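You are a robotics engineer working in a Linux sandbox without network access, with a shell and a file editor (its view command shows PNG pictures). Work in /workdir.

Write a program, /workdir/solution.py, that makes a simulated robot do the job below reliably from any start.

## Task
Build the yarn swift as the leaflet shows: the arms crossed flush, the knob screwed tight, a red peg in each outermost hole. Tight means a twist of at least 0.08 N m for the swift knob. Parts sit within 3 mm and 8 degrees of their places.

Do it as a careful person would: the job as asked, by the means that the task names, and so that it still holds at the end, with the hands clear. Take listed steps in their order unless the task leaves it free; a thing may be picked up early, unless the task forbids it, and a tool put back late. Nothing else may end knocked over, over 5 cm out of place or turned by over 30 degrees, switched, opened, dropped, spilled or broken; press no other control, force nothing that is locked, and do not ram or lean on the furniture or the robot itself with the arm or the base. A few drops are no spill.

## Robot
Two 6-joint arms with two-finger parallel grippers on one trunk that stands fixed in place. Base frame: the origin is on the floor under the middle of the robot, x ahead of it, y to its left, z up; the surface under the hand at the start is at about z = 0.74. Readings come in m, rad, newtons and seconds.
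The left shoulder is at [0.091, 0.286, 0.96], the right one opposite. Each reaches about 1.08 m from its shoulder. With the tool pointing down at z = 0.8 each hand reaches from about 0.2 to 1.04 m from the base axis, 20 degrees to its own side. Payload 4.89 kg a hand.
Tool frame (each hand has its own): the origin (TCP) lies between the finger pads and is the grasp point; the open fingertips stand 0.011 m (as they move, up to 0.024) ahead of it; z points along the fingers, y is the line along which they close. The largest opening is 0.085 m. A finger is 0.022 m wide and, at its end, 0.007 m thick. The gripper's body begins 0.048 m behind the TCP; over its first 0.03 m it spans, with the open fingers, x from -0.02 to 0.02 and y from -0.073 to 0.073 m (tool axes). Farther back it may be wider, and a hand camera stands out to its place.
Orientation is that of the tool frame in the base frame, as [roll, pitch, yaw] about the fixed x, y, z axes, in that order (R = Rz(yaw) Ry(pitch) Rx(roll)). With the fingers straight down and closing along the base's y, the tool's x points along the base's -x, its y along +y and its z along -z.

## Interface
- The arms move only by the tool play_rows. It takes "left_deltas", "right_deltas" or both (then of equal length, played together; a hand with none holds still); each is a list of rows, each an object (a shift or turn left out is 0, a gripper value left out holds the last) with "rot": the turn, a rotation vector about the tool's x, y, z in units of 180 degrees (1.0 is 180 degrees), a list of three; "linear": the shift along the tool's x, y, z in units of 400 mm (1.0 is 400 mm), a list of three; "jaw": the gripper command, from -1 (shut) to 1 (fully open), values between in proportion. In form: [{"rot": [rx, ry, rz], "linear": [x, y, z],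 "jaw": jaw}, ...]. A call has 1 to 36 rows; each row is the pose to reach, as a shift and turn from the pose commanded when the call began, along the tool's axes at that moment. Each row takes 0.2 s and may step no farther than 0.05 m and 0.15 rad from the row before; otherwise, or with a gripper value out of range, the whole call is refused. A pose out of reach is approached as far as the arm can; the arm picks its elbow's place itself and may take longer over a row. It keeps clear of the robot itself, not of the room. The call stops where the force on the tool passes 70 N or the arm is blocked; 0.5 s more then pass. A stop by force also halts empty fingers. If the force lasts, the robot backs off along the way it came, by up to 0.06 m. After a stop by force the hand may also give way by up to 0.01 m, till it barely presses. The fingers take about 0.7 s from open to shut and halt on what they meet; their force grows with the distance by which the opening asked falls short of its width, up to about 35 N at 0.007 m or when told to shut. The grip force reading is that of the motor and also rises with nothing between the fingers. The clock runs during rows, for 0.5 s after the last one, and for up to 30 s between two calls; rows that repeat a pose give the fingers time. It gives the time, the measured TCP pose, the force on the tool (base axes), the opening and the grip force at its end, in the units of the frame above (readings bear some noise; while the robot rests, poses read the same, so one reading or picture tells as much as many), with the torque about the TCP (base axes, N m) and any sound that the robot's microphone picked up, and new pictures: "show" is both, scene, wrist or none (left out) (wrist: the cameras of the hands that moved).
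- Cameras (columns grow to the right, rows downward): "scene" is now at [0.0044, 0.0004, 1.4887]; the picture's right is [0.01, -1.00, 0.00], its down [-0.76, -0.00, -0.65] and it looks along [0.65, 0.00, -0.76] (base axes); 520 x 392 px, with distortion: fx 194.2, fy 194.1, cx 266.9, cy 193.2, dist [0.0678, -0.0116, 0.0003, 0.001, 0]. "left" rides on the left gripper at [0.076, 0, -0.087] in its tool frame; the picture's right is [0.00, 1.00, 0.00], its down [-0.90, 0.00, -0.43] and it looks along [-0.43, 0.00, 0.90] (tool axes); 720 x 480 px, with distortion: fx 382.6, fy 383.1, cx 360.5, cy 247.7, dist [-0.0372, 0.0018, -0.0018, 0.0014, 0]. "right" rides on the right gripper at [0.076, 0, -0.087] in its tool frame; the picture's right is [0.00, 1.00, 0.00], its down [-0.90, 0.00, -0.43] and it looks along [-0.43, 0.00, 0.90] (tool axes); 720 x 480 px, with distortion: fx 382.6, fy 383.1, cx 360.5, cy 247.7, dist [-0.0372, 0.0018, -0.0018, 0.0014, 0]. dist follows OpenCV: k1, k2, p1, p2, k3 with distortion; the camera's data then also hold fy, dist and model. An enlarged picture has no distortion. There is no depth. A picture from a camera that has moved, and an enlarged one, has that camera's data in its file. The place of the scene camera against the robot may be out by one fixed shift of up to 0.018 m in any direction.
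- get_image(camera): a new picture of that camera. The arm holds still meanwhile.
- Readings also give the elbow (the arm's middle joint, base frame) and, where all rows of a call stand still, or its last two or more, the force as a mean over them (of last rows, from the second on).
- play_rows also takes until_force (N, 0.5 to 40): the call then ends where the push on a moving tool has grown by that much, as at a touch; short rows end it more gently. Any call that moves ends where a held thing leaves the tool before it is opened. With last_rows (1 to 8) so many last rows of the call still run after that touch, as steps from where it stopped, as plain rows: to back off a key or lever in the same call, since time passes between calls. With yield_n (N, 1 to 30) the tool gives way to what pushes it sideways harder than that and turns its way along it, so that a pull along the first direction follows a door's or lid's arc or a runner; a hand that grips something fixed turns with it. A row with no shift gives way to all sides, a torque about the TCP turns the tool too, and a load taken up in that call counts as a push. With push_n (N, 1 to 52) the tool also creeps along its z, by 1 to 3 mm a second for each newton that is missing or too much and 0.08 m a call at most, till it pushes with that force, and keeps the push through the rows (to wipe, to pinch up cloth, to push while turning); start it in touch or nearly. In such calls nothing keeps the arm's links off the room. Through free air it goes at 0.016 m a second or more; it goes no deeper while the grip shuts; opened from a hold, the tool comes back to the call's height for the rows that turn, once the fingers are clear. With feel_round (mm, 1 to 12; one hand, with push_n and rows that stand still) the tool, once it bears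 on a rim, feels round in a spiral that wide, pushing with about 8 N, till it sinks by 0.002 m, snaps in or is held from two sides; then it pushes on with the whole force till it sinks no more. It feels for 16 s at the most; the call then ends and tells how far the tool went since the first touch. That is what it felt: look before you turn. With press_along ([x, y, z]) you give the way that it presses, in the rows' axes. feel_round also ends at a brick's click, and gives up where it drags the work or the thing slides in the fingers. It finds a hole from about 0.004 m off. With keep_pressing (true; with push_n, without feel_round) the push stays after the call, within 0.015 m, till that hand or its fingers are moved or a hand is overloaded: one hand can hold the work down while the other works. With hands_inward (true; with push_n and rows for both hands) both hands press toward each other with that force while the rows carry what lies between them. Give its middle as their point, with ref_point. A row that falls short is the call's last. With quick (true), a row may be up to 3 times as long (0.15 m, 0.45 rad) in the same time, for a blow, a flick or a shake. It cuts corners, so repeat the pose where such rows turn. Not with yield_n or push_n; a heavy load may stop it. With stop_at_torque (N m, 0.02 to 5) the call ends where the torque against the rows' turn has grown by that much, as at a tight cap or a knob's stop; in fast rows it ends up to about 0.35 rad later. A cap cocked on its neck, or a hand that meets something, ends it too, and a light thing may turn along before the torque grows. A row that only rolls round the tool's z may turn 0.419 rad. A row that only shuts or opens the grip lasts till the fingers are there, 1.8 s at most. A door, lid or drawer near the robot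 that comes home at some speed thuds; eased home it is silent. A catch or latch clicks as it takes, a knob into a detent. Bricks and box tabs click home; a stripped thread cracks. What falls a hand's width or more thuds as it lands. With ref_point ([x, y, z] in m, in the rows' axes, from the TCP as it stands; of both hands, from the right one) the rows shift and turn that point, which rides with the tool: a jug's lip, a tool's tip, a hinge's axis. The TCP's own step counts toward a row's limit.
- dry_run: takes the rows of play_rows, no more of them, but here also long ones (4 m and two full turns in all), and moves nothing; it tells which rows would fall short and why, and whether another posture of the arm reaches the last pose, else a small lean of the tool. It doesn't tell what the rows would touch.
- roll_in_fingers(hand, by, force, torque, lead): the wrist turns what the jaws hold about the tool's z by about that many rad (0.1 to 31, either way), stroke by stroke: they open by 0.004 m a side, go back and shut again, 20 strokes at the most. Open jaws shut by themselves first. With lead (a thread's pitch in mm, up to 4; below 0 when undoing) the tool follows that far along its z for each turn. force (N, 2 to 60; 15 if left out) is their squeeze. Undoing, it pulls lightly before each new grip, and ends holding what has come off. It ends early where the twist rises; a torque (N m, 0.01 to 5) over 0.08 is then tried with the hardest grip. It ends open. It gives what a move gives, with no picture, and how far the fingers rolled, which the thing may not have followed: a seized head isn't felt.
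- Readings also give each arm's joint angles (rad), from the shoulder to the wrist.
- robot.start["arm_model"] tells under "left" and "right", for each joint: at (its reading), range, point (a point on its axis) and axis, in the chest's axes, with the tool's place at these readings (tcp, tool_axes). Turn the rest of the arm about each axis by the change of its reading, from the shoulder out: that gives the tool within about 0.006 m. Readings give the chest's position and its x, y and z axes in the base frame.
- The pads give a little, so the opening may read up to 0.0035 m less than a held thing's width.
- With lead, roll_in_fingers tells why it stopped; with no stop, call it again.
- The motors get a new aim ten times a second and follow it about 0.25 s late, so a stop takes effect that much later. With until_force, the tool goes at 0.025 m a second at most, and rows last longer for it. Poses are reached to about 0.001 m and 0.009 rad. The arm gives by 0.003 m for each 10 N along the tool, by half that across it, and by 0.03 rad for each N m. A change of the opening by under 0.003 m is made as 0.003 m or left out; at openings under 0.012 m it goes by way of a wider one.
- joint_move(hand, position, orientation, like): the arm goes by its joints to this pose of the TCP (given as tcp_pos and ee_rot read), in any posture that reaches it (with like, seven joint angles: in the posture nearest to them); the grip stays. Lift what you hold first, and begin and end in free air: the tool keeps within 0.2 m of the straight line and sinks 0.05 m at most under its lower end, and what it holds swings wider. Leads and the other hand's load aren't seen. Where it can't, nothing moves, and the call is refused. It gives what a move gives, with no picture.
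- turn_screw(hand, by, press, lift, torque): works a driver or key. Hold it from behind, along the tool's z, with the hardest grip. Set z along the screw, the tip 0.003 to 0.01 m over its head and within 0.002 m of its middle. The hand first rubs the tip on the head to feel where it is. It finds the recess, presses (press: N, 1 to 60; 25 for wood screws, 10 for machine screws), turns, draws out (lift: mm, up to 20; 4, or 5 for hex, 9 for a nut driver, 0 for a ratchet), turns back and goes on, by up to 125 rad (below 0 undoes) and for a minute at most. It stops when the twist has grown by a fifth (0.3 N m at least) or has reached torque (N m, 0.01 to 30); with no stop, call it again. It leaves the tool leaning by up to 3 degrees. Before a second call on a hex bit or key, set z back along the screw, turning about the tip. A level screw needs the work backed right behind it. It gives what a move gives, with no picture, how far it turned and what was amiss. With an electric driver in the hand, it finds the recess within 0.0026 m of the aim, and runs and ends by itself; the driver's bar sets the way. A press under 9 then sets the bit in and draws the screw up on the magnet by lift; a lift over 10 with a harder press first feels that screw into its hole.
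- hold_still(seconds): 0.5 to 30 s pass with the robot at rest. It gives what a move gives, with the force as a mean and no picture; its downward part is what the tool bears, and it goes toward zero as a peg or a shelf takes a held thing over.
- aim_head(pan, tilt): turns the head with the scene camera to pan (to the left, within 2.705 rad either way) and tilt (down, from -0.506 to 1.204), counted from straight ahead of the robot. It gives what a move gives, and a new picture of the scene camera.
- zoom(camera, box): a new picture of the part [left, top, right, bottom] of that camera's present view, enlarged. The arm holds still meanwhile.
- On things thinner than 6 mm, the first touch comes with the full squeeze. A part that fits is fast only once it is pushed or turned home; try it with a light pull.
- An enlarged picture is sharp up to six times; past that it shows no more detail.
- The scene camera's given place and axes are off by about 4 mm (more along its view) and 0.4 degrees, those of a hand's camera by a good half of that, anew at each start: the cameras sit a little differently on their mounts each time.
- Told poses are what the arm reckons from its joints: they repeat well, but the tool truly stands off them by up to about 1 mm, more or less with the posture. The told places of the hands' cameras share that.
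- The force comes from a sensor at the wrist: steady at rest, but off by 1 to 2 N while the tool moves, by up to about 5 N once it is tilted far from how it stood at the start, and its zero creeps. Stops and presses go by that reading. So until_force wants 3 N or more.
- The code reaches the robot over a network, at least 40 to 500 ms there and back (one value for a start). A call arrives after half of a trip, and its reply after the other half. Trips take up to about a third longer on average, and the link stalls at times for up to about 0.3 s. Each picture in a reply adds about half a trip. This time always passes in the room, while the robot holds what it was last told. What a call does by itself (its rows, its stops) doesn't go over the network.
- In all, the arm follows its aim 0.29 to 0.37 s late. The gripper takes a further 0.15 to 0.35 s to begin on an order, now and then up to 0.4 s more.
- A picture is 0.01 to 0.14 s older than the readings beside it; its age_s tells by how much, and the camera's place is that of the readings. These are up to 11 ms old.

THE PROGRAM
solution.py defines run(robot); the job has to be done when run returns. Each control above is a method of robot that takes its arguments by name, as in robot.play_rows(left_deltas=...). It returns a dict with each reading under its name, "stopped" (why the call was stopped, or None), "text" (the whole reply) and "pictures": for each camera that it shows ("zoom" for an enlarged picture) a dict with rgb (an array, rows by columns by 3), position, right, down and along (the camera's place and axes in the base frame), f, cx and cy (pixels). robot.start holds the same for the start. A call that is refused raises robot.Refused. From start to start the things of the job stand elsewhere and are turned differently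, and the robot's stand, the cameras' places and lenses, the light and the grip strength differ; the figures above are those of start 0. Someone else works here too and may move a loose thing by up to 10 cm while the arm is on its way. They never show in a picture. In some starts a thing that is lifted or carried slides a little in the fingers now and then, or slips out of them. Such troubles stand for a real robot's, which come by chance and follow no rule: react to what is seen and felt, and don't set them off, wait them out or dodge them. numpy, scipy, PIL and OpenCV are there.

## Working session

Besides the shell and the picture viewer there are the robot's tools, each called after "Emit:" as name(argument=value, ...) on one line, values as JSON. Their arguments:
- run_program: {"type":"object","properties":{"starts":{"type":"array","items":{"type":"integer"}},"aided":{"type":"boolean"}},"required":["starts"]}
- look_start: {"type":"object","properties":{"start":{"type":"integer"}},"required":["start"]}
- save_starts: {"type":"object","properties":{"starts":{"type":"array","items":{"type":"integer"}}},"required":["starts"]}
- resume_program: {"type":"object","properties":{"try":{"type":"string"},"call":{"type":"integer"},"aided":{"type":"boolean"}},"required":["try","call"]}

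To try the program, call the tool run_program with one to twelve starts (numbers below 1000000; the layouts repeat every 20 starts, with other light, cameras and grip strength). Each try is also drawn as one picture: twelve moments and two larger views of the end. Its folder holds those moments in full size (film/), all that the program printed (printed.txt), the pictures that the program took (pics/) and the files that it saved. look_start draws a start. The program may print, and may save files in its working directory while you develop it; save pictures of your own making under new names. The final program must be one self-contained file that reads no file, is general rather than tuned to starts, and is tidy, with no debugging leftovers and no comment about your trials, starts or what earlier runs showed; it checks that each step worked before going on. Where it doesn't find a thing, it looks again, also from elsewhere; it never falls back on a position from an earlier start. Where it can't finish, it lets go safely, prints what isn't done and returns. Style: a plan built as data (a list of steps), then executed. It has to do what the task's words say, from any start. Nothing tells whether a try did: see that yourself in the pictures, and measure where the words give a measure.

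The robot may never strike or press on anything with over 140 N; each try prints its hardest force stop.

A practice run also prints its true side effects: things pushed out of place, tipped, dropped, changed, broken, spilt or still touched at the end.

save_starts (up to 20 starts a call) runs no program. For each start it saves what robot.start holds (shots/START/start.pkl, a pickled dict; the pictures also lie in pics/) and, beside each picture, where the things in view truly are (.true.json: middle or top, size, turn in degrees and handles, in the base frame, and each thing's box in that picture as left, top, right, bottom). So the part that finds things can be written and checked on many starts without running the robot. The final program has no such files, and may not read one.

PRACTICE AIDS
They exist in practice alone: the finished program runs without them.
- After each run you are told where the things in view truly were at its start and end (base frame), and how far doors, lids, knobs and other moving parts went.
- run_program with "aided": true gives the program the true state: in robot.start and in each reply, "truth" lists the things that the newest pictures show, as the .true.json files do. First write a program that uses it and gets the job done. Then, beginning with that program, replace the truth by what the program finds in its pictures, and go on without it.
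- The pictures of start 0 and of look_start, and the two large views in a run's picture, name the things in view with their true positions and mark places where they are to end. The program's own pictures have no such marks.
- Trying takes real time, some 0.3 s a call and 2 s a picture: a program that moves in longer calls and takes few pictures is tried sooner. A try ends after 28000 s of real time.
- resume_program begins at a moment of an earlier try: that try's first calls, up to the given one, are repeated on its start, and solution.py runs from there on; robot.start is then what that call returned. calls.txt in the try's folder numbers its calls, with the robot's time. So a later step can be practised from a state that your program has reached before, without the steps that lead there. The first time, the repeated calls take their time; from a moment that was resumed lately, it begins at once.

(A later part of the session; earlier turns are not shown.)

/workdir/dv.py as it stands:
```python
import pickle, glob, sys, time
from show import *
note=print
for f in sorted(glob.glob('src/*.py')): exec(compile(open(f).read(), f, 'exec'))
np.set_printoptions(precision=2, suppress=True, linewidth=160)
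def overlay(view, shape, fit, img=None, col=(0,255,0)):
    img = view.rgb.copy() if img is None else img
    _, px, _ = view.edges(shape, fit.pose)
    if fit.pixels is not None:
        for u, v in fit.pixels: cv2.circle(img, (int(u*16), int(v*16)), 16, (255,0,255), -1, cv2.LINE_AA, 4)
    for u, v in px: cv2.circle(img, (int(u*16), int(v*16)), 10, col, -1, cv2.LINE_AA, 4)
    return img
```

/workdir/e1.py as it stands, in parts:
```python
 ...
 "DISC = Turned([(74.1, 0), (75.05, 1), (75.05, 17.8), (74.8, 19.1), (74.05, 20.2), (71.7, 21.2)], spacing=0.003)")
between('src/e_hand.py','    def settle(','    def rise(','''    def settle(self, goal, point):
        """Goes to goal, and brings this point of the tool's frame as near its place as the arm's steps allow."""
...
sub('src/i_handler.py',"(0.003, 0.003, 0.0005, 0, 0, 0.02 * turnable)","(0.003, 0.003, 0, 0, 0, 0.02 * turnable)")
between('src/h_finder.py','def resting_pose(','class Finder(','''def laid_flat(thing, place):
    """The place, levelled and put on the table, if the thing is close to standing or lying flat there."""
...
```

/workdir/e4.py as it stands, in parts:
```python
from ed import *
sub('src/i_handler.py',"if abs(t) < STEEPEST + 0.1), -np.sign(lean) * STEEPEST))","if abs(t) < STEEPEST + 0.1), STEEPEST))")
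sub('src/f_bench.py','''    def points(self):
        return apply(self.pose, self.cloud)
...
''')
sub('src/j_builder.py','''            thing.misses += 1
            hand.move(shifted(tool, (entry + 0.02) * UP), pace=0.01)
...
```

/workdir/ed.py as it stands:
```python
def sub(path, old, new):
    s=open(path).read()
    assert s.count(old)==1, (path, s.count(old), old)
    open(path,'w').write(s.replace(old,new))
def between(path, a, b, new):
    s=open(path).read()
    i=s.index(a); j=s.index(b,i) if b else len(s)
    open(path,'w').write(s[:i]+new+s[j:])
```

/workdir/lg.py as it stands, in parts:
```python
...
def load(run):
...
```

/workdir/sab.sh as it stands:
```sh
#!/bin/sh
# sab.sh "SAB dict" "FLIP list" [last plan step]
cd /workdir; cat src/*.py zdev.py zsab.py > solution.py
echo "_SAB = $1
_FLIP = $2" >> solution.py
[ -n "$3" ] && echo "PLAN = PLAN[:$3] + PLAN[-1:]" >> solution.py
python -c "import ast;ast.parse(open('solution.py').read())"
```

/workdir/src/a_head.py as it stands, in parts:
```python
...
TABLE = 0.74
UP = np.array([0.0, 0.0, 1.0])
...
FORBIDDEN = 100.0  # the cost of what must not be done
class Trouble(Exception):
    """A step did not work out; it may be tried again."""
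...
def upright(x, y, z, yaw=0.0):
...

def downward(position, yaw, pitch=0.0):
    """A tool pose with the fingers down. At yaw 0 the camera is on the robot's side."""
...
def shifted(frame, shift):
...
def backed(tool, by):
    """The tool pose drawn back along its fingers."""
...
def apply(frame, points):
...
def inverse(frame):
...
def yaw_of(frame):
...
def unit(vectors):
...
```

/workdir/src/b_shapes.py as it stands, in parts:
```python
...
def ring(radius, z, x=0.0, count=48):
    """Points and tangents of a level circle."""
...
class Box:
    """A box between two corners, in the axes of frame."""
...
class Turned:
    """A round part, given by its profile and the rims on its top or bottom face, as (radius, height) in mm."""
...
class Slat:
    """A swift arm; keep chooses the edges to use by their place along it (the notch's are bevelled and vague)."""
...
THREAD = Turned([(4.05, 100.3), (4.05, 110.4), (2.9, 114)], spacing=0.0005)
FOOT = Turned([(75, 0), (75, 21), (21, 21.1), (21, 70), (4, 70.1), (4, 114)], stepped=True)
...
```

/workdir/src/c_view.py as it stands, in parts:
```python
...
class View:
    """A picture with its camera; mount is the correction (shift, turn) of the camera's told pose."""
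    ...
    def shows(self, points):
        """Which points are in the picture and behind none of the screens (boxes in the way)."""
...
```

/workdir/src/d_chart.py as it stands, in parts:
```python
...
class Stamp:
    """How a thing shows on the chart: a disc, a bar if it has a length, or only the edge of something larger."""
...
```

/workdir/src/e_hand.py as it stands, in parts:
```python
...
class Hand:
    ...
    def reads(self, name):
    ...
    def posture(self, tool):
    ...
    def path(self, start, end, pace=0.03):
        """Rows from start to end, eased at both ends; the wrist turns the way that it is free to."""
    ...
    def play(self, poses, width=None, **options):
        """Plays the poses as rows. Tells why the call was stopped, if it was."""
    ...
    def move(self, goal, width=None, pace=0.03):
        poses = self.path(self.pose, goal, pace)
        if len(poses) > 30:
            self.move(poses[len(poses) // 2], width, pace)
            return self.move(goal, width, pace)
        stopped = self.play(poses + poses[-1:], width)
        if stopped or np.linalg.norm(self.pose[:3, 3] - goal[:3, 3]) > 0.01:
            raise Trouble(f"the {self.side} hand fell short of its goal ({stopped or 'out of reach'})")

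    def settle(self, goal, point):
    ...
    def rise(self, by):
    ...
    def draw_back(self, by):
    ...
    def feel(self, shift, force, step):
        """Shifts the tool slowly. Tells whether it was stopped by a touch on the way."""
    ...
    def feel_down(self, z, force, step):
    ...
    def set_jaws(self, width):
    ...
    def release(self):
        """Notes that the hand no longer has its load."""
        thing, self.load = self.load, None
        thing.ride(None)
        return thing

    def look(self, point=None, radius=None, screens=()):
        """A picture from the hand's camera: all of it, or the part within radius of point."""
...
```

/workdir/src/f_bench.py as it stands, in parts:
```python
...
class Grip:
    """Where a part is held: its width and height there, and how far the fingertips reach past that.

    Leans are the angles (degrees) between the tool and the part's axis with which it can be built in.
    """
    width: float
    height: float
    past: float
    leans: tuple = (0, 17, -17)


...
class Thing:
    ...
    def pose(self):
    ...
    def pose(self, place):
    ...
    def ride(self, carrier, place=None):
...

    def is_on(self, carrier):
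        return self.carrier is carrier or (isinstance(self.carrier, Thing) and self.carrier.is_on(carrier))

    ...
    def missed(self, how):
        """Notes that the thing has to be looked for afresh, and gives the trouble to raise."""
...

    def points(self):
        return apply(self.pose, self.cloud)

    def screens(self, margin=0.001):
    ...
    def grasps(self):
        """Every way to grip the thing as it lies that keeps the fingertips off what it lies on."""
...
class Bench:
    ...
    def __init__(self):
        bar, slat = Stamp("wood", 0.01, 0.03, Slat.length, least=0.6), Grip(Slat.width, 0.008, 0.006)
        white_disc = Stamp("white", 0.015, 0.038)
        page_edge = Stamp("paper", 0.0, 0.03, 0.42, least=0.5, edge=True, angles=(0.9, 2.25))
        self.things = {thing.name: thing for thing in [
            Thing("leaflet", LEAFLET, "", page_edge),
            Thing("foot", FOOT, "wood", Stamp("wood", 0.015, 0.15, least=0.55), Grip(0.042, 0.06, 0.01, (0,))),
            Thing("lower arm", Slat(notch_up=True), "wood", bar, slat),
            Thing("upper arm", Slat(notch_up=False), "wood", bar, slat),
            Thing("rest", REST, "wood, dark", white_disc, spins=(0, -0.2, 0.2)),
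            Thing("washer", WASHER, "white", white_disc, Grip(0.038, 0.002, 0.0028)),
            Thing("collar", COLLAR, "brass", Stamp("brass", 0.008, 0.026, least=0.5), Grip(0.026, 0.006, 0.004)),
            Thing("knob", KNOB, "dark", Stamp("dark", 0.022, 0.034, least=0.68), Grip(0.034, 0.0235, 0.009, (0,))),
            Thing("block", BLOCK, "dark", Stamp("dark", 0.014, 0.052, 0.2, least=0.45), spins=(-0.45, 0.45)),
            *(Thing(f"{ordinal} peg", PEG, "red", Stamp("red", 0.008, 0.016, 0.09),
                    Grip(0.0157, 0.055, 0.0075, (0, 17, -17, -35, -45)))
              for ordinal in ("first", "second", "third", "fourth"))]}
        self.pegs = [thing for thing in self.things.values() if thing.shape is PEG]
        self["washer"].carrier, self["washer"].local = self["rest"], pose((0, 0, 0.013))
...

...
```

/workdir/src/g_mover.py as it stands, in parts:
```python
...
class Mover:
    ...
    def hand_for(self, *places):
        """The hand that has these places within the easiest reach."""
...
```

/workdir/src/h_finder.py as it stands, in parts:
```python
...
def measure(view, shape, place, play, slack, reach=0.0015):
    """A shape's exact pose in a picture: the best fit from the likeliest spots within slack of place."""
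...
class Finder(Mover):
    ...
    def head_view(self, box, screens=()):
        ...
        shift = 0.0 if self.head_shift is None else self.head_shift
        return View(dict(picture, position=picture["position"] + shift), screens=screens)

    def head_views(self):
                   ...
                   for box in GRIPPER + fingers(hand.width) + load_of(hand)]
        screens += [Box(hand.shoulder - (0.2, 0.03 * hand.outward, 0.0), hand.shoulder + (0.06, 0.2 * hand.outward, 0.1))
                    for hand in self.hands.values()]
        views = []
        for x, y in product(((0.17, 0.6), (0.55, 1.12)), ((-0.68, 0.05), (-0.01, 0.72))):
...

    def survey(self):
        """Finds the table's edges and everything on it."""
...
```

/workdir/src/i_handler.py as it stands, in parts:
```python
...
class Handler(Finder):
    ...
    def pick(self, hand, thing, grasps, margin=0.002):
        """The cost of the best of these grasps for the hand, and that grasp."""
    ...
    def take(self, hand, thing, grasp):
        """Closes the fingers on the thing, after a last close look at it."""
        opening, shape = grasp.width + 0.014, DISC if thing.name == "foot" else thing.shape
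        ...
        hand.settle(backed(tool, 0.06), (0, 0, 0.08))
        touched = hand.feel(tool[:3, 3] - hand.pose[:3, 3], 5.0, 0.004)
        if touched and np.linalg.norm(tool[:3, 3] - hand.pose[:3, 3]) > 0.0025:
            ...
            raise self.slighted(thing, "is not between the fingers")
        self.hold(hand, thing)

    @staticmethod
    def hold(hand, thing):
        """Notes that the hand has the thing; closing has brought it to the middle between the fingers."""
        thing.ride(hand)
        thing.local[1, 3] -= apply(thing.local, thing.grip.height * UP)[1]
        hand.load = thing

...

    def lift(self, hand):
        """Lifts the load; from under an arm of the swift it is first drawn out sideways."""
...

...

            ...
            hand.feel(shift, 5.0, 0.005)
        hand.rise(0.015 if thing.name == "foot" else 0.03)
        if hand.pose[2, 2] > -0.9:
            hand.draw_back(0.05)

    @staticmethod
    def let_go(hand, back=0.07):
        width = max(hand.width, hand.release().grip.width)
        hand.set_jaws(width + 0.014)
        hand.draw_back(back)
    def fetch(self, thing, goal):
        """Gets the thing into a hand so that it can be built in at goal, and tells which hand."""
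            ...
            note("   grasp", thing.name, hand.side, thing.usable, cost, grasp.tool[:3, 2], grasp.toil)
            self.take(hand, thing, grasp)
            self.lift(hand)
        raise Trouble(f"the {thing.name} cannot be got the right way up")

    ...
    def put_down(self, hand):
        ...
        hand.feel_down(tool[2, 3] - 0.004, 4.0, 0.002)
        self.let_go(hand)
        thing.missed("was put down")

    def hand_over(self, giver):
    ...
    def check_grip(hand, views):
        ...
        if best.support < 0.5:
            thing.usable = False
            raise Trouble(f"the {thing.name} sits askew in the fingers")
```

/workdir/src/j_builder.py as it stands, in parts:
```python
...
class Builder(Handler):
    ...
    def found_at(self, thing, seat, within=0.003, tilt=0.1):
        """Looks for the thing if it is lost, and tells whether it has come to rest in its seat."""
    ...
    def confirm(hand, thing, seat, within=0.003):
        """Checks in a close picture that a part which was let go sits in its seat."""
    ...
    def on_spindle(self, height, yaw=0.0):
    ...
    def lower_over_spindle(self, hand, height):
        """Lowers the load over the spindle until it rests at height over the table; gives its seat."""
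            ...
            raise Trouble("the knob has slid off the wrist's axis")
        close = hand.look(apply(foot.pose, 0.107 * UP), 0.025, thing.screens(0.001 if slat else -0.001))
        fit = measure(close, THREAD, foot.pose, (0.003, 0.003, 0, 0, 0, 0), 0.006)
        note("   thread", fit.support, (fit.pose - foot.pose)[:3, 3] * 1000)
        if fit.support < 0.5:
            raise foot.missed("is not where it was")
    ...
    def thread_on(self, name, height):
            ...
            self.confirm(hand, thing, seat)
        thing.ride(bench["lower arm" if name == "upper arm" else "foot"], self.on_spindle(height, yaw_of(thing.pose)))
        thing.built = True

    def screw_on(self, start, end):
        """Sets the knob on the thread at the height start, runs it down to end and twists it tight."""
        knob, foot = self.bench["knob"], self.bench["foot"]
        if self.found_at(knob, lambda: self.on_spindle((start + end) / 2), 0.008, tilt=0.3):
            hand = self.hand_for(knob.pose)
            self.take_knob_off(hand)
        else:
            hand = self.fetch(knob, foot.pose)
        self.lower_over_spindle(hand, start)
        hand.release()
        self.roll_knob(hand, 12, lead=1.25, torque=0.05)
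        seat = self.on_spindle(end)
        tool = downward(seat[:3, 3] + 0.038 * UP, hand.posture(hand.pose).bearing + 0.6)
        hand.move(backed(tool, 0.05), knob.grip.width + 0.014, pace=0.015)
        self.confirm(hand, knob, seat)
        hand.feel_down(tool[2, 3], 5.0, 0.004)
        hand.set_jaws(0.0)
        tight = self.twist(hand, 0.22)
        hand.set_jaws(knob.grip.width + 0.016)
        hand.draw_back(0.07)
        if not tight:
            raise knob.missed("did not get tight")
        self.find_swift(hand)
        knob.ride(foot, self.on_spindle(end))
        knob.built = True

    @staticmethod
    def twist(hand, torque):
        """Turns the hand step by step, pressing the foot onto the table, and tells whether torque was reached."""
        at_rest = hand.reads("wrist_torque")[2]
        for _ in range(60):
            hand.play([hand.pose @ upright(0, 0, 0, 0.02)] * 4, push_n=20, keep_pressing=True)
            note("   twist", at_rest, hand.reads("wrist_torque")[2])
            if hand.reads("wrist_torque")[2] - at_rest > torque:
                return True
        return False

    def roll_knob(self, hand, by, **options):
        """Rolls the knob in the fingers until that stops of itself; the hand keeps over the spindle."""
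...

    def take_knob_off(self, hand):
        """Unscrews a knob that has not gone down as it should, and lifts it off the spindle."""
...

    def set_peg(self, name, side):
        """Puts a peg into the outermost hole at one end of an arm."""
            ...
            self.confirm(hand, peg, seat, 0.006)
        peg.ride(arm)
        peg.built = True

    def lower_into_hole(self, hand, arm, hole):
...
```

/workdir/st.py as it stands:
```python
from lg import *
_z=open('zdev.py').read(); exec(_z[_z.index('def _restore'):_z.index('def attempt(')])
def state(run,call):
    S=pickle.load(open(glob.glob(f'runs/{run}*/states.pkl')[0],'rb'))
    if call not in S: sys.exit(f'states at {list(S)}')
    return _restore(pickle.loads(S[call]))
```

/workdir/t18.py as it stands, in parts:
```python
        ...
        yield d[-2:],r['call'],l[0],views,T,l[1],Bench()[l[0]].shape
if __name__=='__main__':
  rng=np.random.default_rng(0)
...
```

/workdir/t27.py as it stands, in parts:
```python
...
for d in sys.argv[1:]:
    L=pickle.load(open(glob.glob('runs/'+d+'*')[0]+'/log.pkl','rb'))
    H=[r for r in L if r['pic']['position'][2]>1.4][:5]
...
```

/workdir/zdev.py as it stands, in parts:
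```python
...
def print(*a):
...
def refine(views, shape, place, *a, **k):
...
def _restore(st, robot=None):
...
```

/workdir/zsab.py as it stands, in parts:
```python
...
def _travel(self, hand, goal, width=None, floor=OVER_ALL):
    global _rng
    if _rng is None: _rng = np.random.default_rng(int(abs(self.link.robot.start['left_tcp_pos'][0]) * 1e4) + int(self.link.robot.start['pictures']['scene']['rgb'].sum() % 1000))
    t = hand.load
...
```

View /workdir/pics/a.png

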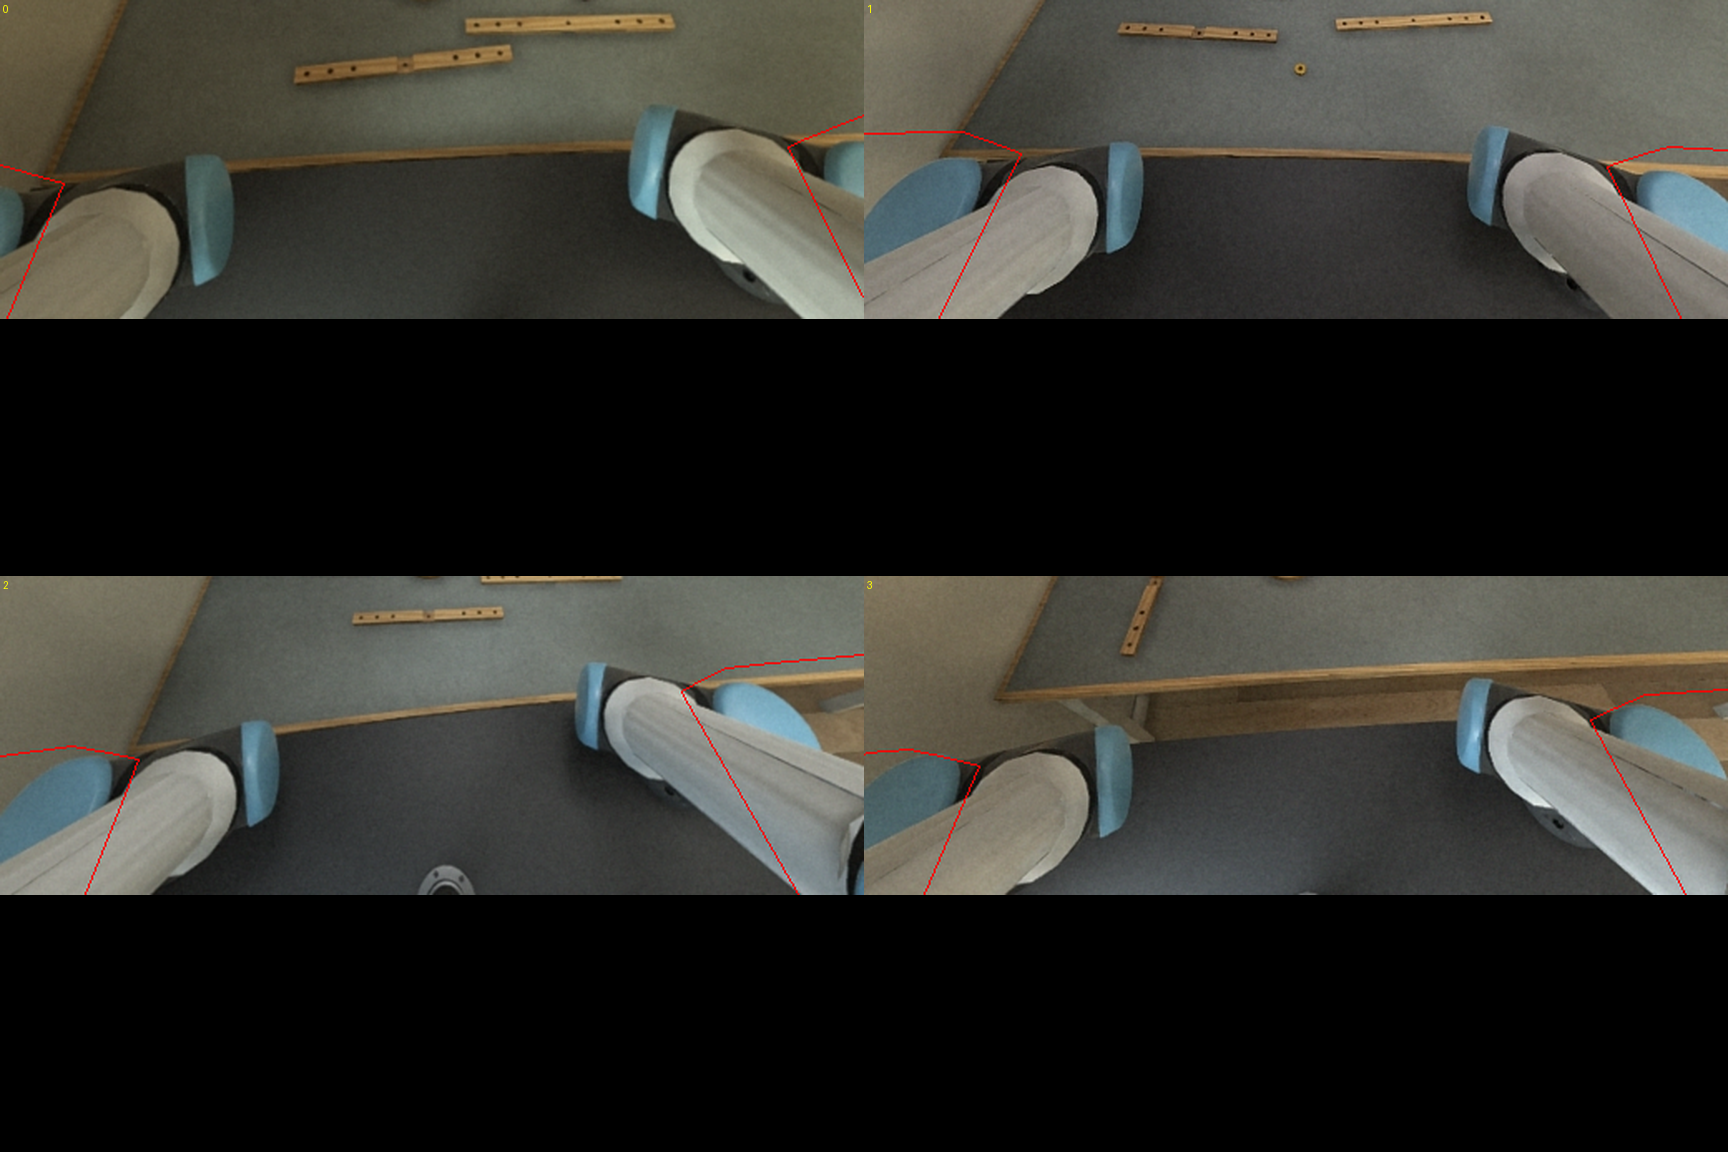

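```bash
cd /workdir; python - <<'EOF'
from ed import *
sub('src/h_finder.py','''        screens += [Box(hand.shoulder - (0.2, 0.03 * hand.outward, 0.0), hand.shoulder + (0.06, 0.2 * hand.outward, 0.1))
                    for hand in self.hands.values()]
''','''        screens += [Box((-0.2, -0.16, 0), (0.085, 0.16, 0.05), pose(hand.shoulder)) for hand in self.hands.values()]
''')
# lost on release
sub('src/e_hand.py','''        """Notes that the hand no longer has its load."""
        thing, self.load = self.load, None
        thing.ride(None)
''','''        """Notes that the hand no longer has its load, which counts as lost until it is seen again."""
        thing, self.load = self.load, None
        thing.ride(None)
        thing.lost = thing.strayed = True
''')
sub('src/e_hand.py','''        stopped = self.play(poses + poses[-1:], width)
        if stopped or''','''        stopped = self.play(poses + poses[-1:], width)
        if "left the tool" in (stopped or ""):  # of something that was already let go
            stopped = self.play(self.path(self.pose, goal, pace) + [goal], width)
        if stopped or''')
sub('src/i_handler.py','''        thing.ride(hand)
        thing.local[1, 3]''','''        thing.ride(hand)
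        thing.lost = False
        thing.local[1, 3]''')
sub('src/i_handler.py','''        self.let_go(hand)
        thing.missed("was put down")
''','''        self.let_go(hand)
''')
sub('src/f_bench.py','''    def is_on(self, carrier):''','''    def build_in(self, carrier, place=None):
        self.ride(carrier, place)
        self.built, self.lost = True, False

    def is_on(self, carrier):''')
sub('src/f_bench.py','leans: tuple = (0, 17, -17)','leans: tuple = (0, 17)')
sub('src/f_bench.py','Grip(Slat.width, 0.008, 0.006)','Grip(Slat.width, 0.008, 0.006, (0, 17, -17))')
sub('src/f_bench.py','''        bar, slat = Stamp("wood", 0.01, 0.03, Slat.length, least=0.6), Grip(Slat.width, 0.008, 0.006, (0, 17, -17))
''','''        bar = Stamp("wood", 0.01, 0.03, Slat.length, least=0.6)
        slat = Grip(Slat.width, 0.008, 0.006, (0, 17, -17))
''')
sub('src/j_builder.py','''        thing.ride(bench["lower arm" if name == "upper arm" else "foot"], self.on_spindle(height, yaw_of(thing.pose)))
        thing.built = True
''','''        carrier = bench["lower arm" if name == "upper arm" else "foot"]
        thing.build_in(carrier, self.on_spindle(height, yaw_of(thing.pose)))
''')
sub('src/j_builder.py','''        peg.ride(arm)
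        peg.built = True
''','''        peg.build_in(arm)
''')
sub('src/j_builder.py','''        close = hand.look(apply(foot.pose, 0.107 * UP), 0.025, thing.screens(0.001 if slat else -0.001))
''','''        close = hand.look(apply(foot.pose, 0.107 * UP), 0.025, thing.screens(0.001 if slat else -0.001))
        if not close.shows(apply(foot.pose, [FOOT.height * UP])).all():
            raise thing.askew("hides the spindle")
''')
sub('src/j_builder.py','''            thing.usable = False
            raise Trouble("the knob has slid off the wrist's axis")
''','''            raise thing.askew("has slid off the wrist's axis")
''')
sub('src/i_handler.py','''            thing.usable = False
            raise Trouble(f"the {thing.name} sits askew in the fingers")
''','''            raise thing.askew("sits askew in the fingers")
''')
sub('src/f_bench.py','''    def points(self):
        return apply(self.pose, self.cloud)
''','''    def askew(self, how):
        """Notes that the thing has to be put down and gripped anew, and gives the trouble to raise."""
        self.usable = False
        return Trouble(f"the {self.name} {how}")

    def points(self):
        return apply(self.pose, self.cloud)
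''')
between('src/j_builder.py','    def screw_on(self, start, end):','    def roll_knob','''    def screw_on(self, start, end):
        """Sets the knob on the thread at the height start, runs it down to end and twists it tight."""
        knob, foot = self.bench["knob"], self.bench["foot"]
        if self.found_at(knob, lambda: self.on_spindle((start + end) / 2), 0.008, tilt=0.3):
            hand = self.grip_knob(unscrew=knob.pose[2, 3] > TABLE + end + 0.002)
        else:
            hand = self.fetch(knob, foot.pose)
        if knob.usable:
            self.lower_over_spindle(hand, start)
        hand.release()
        self.roll_knob(hand, 12, lead=1.25, torque=0.05)
        seat = self.on_spindle(end)
        tool = downward(seat[:3, 3] + 0.038 * UP, hand.posture(hand.pose).bearing + 0.6)
        hand.move(backed(tool, 0.05), knob.grip.width + 0.014, pace=0.015)
        self.confirm(hand, knob, seat)
        hand.feel_down(tool[2, 3], 5.0, 0.004)
        hand.set_jaws(0.0)
        twist = self.tighten(hand)
        hand.set_jaws(knob.grip.width + 0.016)
        hand.draw_back(0.07)
        foot.lost = True  # the arms may have spun
        if twist < 0.12:
            raise knob.missed("did not get tight")
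        knob.build_in(foot, seat)

    @staticmethod
    def tighten(hand):
        """Turns the hand step by step, pressing the foot onto the table, and tells the twist (N m) reached."""
        at_rest, twists = hand.reads("wrist_torque")[2], [0.0]
        while len(twists) < 30 and np.mean(twists[-3:]) < 0.18:
            hand.play([hand.pose @ upright(0, 0, 0, 0.03)] * 4, push_n=8, keep_pressing=True)
            twists.append(hand.reads("wrist_torque")[2] - at_rest)
            note("   twist", twists[-1], hand.pose[2, 3], hand.reads("force")[2])
        return np.mean(twists[-3:])

''')
between('src/j_builder.py','    def take_knob_off(self, hand):','    def set_peg','''    def grip_knob(self, unscrew):
        """Grips the knob on the spindle and tells with which hand; one that sits too high is taken off."""
        knob = self.bench["knob"]
        knob.pose = self.on_spindle(knob.pose[2, 3] - TABLE)
        hand = self.hand_for(knob.pose)
        cost, grasp = self.pick(hand, knob, [grasp for grasp in knob.grasps() if grasp.usable])
        if cost > FORBIDDEN:
            raise knob.missed("cannot be gripped on the spindle")
        self.take(hand, knob, grasp)
        if unscrew:
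            hand.release()
            self.roll_knob(hand, -12, lead=-1.25)
            if abs(hand.width - grasp.width) > 0.003 or hand.feel(0.03 * UP, 3.0, 0.002):
                hand.set_jaws(grasp.width + 0.014)
                hand.draw_back(0.07)
                raise knob.missed("does not come off")
            knob.pose = hand.pose @ inverse(grasp.tool) @ knob.pose
            self.hold(hand, knob)
        knob.usable = unscrew
        return hand

''')
# weight guard
sub('src/i_handler.py','''            self.take(hand, thing, grasp)
            self.lift(hand)
''','''            unladen = self.take(hand, thing, grasp)
            self.lift(hand, unladen)
''')
sub('src/i_handler.py','''        """Closes the fingers on the thing, after a last close look at it."""''','''        """Closes the fingers on the thing, after a last close look at it. Gives the force on the empty hand."""''')
sub('src/i_handler.py','''        touched = hand.feel(tool[:3, 3]''','''        unladen = hand.reads("force")
        touched = hand.feel(tool[:3, 3]''')
sub('src/i_handler.py','''        self.hold(hand, thing)

    @staticmethod
    def hold''','''        self.hold(hand, thing)
        return unladen

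    @staticmethod
    def hold''')
sub('src/i_handler.py','def lift(self, hand):','def lift(self, hand, unladen):')
sub('src/i_handler.py','''        hand.rise(0.015 if thing.name == "foot" else 0.03)
''','''        hand.rise(0.015 if thing.name == "foot" else 0.03)
        note("   weight", thing.name, (unladen - hand.reads("force"))[2])
        if thing.name != "foot" and (unladen - hand.reads("force"))[2] > 4.5:
            hand.feel(-0.03 * UP, 8.0, 0.002)
            self.let_go(hand)
            bench["foot"].lost = True
            raise thing.missed("is caught on something")
''')
EOF
cat > t26.py <<'EOF'
# survey regression on logged head views: runs the real survey on the logged pictures
from st import *
from multiprocessing import Pool
import dv
def one(d):
    L=pickle.load(open(d+'/log.pkl','rb'))
    H=[r for r in L if r['pic']['position'][2]>1.4][:7]
    for r in H: r['pic']['rgb']=cv2.imdecode(r['pic']['rgb'],1)
    S=pickle.load(open(d+'/states.pkl','rb'))
    if 0 not in S: return None
    j=_restore(pickle.loads(S[0])); out=[]
    for s,(T,w,m,l) in H[1]['hands'].items():
        j.link.reading[s+'_tcp_pos']=T[:3,3]; j.link.reading[s+'_ee_rot']=Rotation.from_matrix(T[:3,:3]).as_euler('xyz')
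    it=iter(H); j.link.picture=lambda *a: next(it)['pic']; j.notch_shows=lambda *a:0
    dv.note=lambda *a: out.append(a)
    try: j.survey()
    except Exception as e: out.append(repr(e)[:60])
    b=j.bench
    return d[5:]+' '+str(b.near)+str(b.far)+str(b['leaflet'].pose[:2,3])+' %.2f '%out[0][1]+' '.join(k[:2]+'%d'%(v*100) for k,v in out[0][2].items())+' '+str(out[1:] or '')
if __name__=='__main__':
    D=sorted(sum([glob.glob('runs/'+a+'*') for a in sys.argv[1:]],[]))
    for o in Pool(4).map(one,[d for d in D if glob.glob(d+'/states.pkl')]):
        if o: print(o)
EOF
python t26.py 02 03
```

```text
multiprocessing.pool.RemoteTraceback: 
"""
Traceback (most recent call last):
  File "/workdir/t26.py", line 11, in one
    j=_restore(pickle.loads(S[0])); out=[]
      ^^^^^^^^
NameError: name '_restore' is not defined
"""

The above exception was the direct cause of the following exception:

Traceback (most recent call last):
  File "/workdir/t26.py", line 22, in <module>
    for o in Pool(4).map(one,[d for d in D if glob.glob(d+'/states.pkl')]):
             ~~~~~~~~~~~^^^^^^^^^^^^^^^^^^^^^^^^^^^^^^^^^^^^^^^^^^^^^^^^^^
NameError: name '_restore' is not defined
```

```bash
cd /workdir; python - <<'EOF'
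from ed import *
sub('t26.py','''    S=pickle.load(open(d+'/states.pkl','rb'))
    if 0 not in S: return None
    j=_restore(pickle.loads(S[0])); out=[]''','''    if len(H)<7 or H[0]['call']>6 or not H[1]['hands']: return None
    j=state('036_start85',0); out=[]''')
sub('t26.py',"glob.glob(d+'/states.pkl')","glob.glob(d+'/log.pkl')")
EOF
python t26.py 02 03 | cut -c5-
```

```text
start26 [ 0.18 -0.7 ][0.98 0.68][0.8  0.01] 0.92 fo92 bl69 up95 lo91 re93 co83 kn92 
start29 [ 0.18 -0.7 ][0.96 0.6 ][0.76 0.1 ] 0.86 fo98 bl74 up96 lo91 re90 co90 kn89 
start32 [ 0.29 -0.7 ][1.1 0.6][ 0.9  -0.02] 0.88 fo97 bl70 up91 lo90 re90 co92 kn92 
start33 [ 0.19 -0.7 ][0.99 0.59][0.8  0.04] 0.87 fo95 bl70 up96 lo95 re91 co87 kn97 
start34 [ 0.29 -0.7 ][1.09 0.58][0.89 0.01] 0.87 fo89 bl69 up95 lo89 re93 co89 kn88 
start37 [ 0.29 -0.7 ][1.09 0.59][0.9  0.05] 0.88 fo97 bl72 up96 lo95 re93 co88 kn88 
start38 [ 0.18 -0.7 ][0.97 0.59][0.77 0.01] 0.90 fo98 bl71 up95 lo89 re90 co91 kn96 
start46 [ 0.2 -0.7][0.99 0.68][0.82 0.01] 0.91 fo97 bl72 up95 lo94 re92 co82 kn90 
start45 [ 0.18 -0.7 ][0.98 0.58][ 0.71 -0.06] 0.89 fo98 bl71 up97 lo94 re91 co92 kn93 
start49 [ 0.2 -0.7][1.   0.59][0.78 0.08] 0.81 fo98 bl74 up97 lo94 re88 co89 kn88 
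start52 [ 0.28 -0.7 ][1.09 0.58][ 0.89 -0.05] 0.88 fo97 bl70 up94 lo88 re93 co88 kn92 
start40 [ 0.28 -0.7 ][1.09 0.59][ 0.9  -0.04] 0.88 fo94 bl73 up94 lo92 re89 co85 kn89 
start42 [ 0.29 -0.7 ][1.09 0.57][0.9  0.01] 0.91 fo94 bl72 up94 lo87 re91 co92 kn86 
start43 [ 0.28 -0.7 ][1.09 0.63][ 0.87 -0.  ] 0.90 fo97 bl70 up87 lo69 re90 co90 kn97 
start44 [ 0.19 -0.7 ][0.97 0.7 ][0.81 0.08] 0.90 fo95 bl72 up94 lo91 re88 co90 kn99 
start47 [ 0.27 -0.7 ][1.07 0.63][ 0.86 -0.12] 0.91 fo93 bl71 up93 lo90 re92 co88 kn89 
start48 [ 0.2 -0.7][1.   0.58][ 0.78 -0.14] 0.90 fo95 bl69 up96 lo93 re88 co93 kn92 
start37 [ 0.29 -0.7 ][1.09 0.59][0.9  0.05] 0.88 fo97 bl72 up96 lo95 re93 co88 kn88 
start38 [ 0.18 -0.7 ][0.97 0.59][0.77 0.01] 0.90 fo98 bl71 up95 lo89 re90 co91 kn96 
start47 [ 0.27 -0.7 ][1.07 0.63][ 0.86 -0.12] 0.91 fo93 bl71 up93 lo90 re92 co88 kn89 
start50 [ 0.29 -0.7 ][1.07 0.58][ 0.89 -0.11] 0.91 fo98 bl70 up95 lo86 re88 co88 kn96 
start51 [ 0.2 -0.7][0.99 0.64][ 0.82 -0.02] 0.90 fo98 bl65 up95 lo91 re90 co82 kn91 
start55 [ 0.25 -0.7 ][1.05 0.58][ 0.81 -0.13] 0.90 fo98 bl73 up94 lo66 re88 co91 kn89 
start56 [ 0.18 -0.7 ][0.99 0.58][ 0.81 -0.05] 0.91 fo89 bl70 up91 lo87 re92 co89 kn96 
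start59 [ 0.18 -0.7 ][0.98 0.63][0.8  0.01] 0.89 fo95 bl72 up93 lo89 re89 co90 kn91 
start53 [ 0.17 -0.7 ][0.96 0.59][0.78 0.05] 0.85 fo99 bl73 up96 lo94 re86 co87 kn96 
start54 [ 0.3 -0.7][1.08 0.58][0.89 0.02] 0.89 fo93 bl70 up93 lo88 re89 co90 kn90 
start65 [ 0.19 -0.7 ][0.99 0.59][ 0.72 -0.04] 0.88 fo98 bl73 up96 lo95 re91 co90 kn92 
start66 [ 0.18 -0.7 ][0.98 0.7 ][0.8  0.03] 0.89 fo96 bl71 up95 lo94 re90 co86 kn93 
start69 [ 0.18 -0.7 ][0.99 0.6 ][0.77 0.08] 0.74 fo96 bl73 up97 lo92 re83 co87 kn87 
start72 [ 0.27 -0.7 ][1.06 0.57][ 0.87 -0.04] 0.88 fo99 bl70 up93 lo89 re87 co90 kn93 
start65 [ 0.19 -0.7 ][0.99 0.59][ 0.72 -0.04] 0.88 fo98 bl73 up96 lo95 re91 co90 kn92 
start66 [ 0.18 -0.7 ][0.98 0.7 ][0.8  0.03] 0.89 fo96 bl71 up95 lo94 re90 co86 kn93 
start69 [ 0.18 -0.7 ][0.99 0.6 ][0.77 0.08] 0.74 fo96 bl73 up97 lo92 re83 co87 kn87 
start72 [ 0.27 -0.7 ][1.06 0.57][ 0.87 -0.04] 0.88 fo99 bl70 up93 lo89 re87 co90 kn93 
start106 [ 0.2 -0.7][1.   0.68][0.82 0.  ] 0.90 fo91 bl69 up93 lo92 re93 co84 kn93 
start85 [ 0.18 -0.7 ][0.99 0.59][ 0.71 -0.05] 0.89 fo92 bl70 up97 lo95 re95 co90 kn91 
start86 [ 0.17 -0.7 ][0.96 0.69][0.79 0.02] 0.91 fo95 bl69 up93 lo92 re90 co87 kn93 
start89 [ 0.18 -0.7 ][0.98 0.58][0.77 0.07] 0.84 fo97 bl74 up96 lo90 re94 co88 kn87 
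start92 [ 0.29 -0.7 ][1.07 0.58][ 0.88 -0.04] 0.89 fo98 bl70 up94 lo86 re91 co91 kn94 
```

```bash
cd /workdir; sed -i 's/bar = Stamp("wood", 0.01, 0.03, Slat.length, least=0.6)/bar = Stamp("wood", 0.01, 0.03, Slat.length, least=0.55)/' src/f_bench.py; cat > t34.py <<'EOF'
from lg import *
from multiprocessing import Pool
T2=Turned([(4.05, 100.3), (4.05, 110.4), (2.9, 114)], rims=[(2.9,114)], spacing=0.0005); T2.rims=[ring(0.0029,0.114,count=36)]
def one(d):
    out=[]
    for r in pickle.load(open(d+'/log.pkl','rb')):
        fs=[f for f in r['fits'] if f['name']=='THREAD']
        if not fs or not r['hands']: continue
        side=min(r['hands'],key=lambda s:np.linalg.norm(r['hands'][s][0][:3,3]-r['pic']['position']))
        T,w,m,l=r['hands'][side]
        if not l: continue
        r['pic']['rgb']=cv2.imdecode(r['pic']['rgb'],1)
        v=View(r['pic'],m,[Box(*s) for s in r['screens']]); f=max(fs,key=lambda f:f['support']); row=[]
        for S in (THREAD,T2):
            g=measure(v,S,f['pose'],(0.003,0.003,0,0,0,0),0.006)
            alt=max(refine([v],S,shifted(g.pose,k*unit((v.eye-g.pose[:3,3])*(1,1,0))),(0.0005,0.0005,0,0,0,0),axes=np.eye(3)).support for k in (-0.006,-0.004,0.004,0.006))
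            row+=[g.support,alt,(g.pose[:3,3]-f['pose'][:3,3])@T[:3,0]*1000]
        out.append((l[0],row))
    return out
if __name__=='__main__':
    R=sum(Pool(4).map(one,sorted(glob.glob('runs/024*')+glob.glob('runs/036*'))),[])
    for n in ('washer','lower arm','upper arm','collar','knob'):
        a=np.array([r for k,r in R if k==n]); print(n,len(a),'mean',a.mean(0),'min',a.min(0),'max',a.max(0))
EOF
python t34.py
```

```text
washer 12 mean [ 0.87  0.53 -0.    0.79  0.48 -0.14] min [ 0.7   0.39 -0.01  0.63  0.3  -2.19] max [0.94 0.65 0.01 0.91 0.64 0.09]
lower arm 12 mean [0.88 0.41 0.15 0.87 0.39 0.27] min [ 0.76  0.25 -0.31  0.67  0.28  0.01] max [0.97 0.54 2.11 0.97 0.48 2.28]
upper arm 11 mean [ 0.89  0.52 -0.03  0.83  0.48  0.05] min [ 0.75  0.43 -0.46  0.65  0.39  0.01] max [1.   0.61 0.13 0.94 0.63 0.13]
collar 12 mean [ 0.91  0.6   0.    0.85  0.51 -0.17] min [ 0.78  0.42 -0.01  0.75  0.38 -2.45] max [1.   0.9  0.01 0.91 0.73 0.07]
knob 12 mean [ 0.89  0.48 -0.03  0.8   0.45  0.05] min [ 0.44  0.   -0.41  0.44  0.   -0.41] max [1.   0.71 0.   0.95 0.64 0.39]
```

```bash
cd /workdir; ./sab.sh "{n:((0.2,0.95),(0,0.25),(-0.25,0.25)) for n in ['washer','collar','knob','first peg','second peg','third peg','fourth peg'][:5]}" "[]" 11; sed -i "s/^    for l in r\['text'\].split('\\\\n'):/    for l in []:/" zdev.py; grep -n "for l in" zdev.py; ./sab.sh "{n:((0.2,0.95),(0,0.25),(-0.25,0.25)) for n in ['washer','collar','knob','first peg','second peg','third peg','fourth peg'][:5]}" "[]" 11
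```

```text
15:    for l in []:
```

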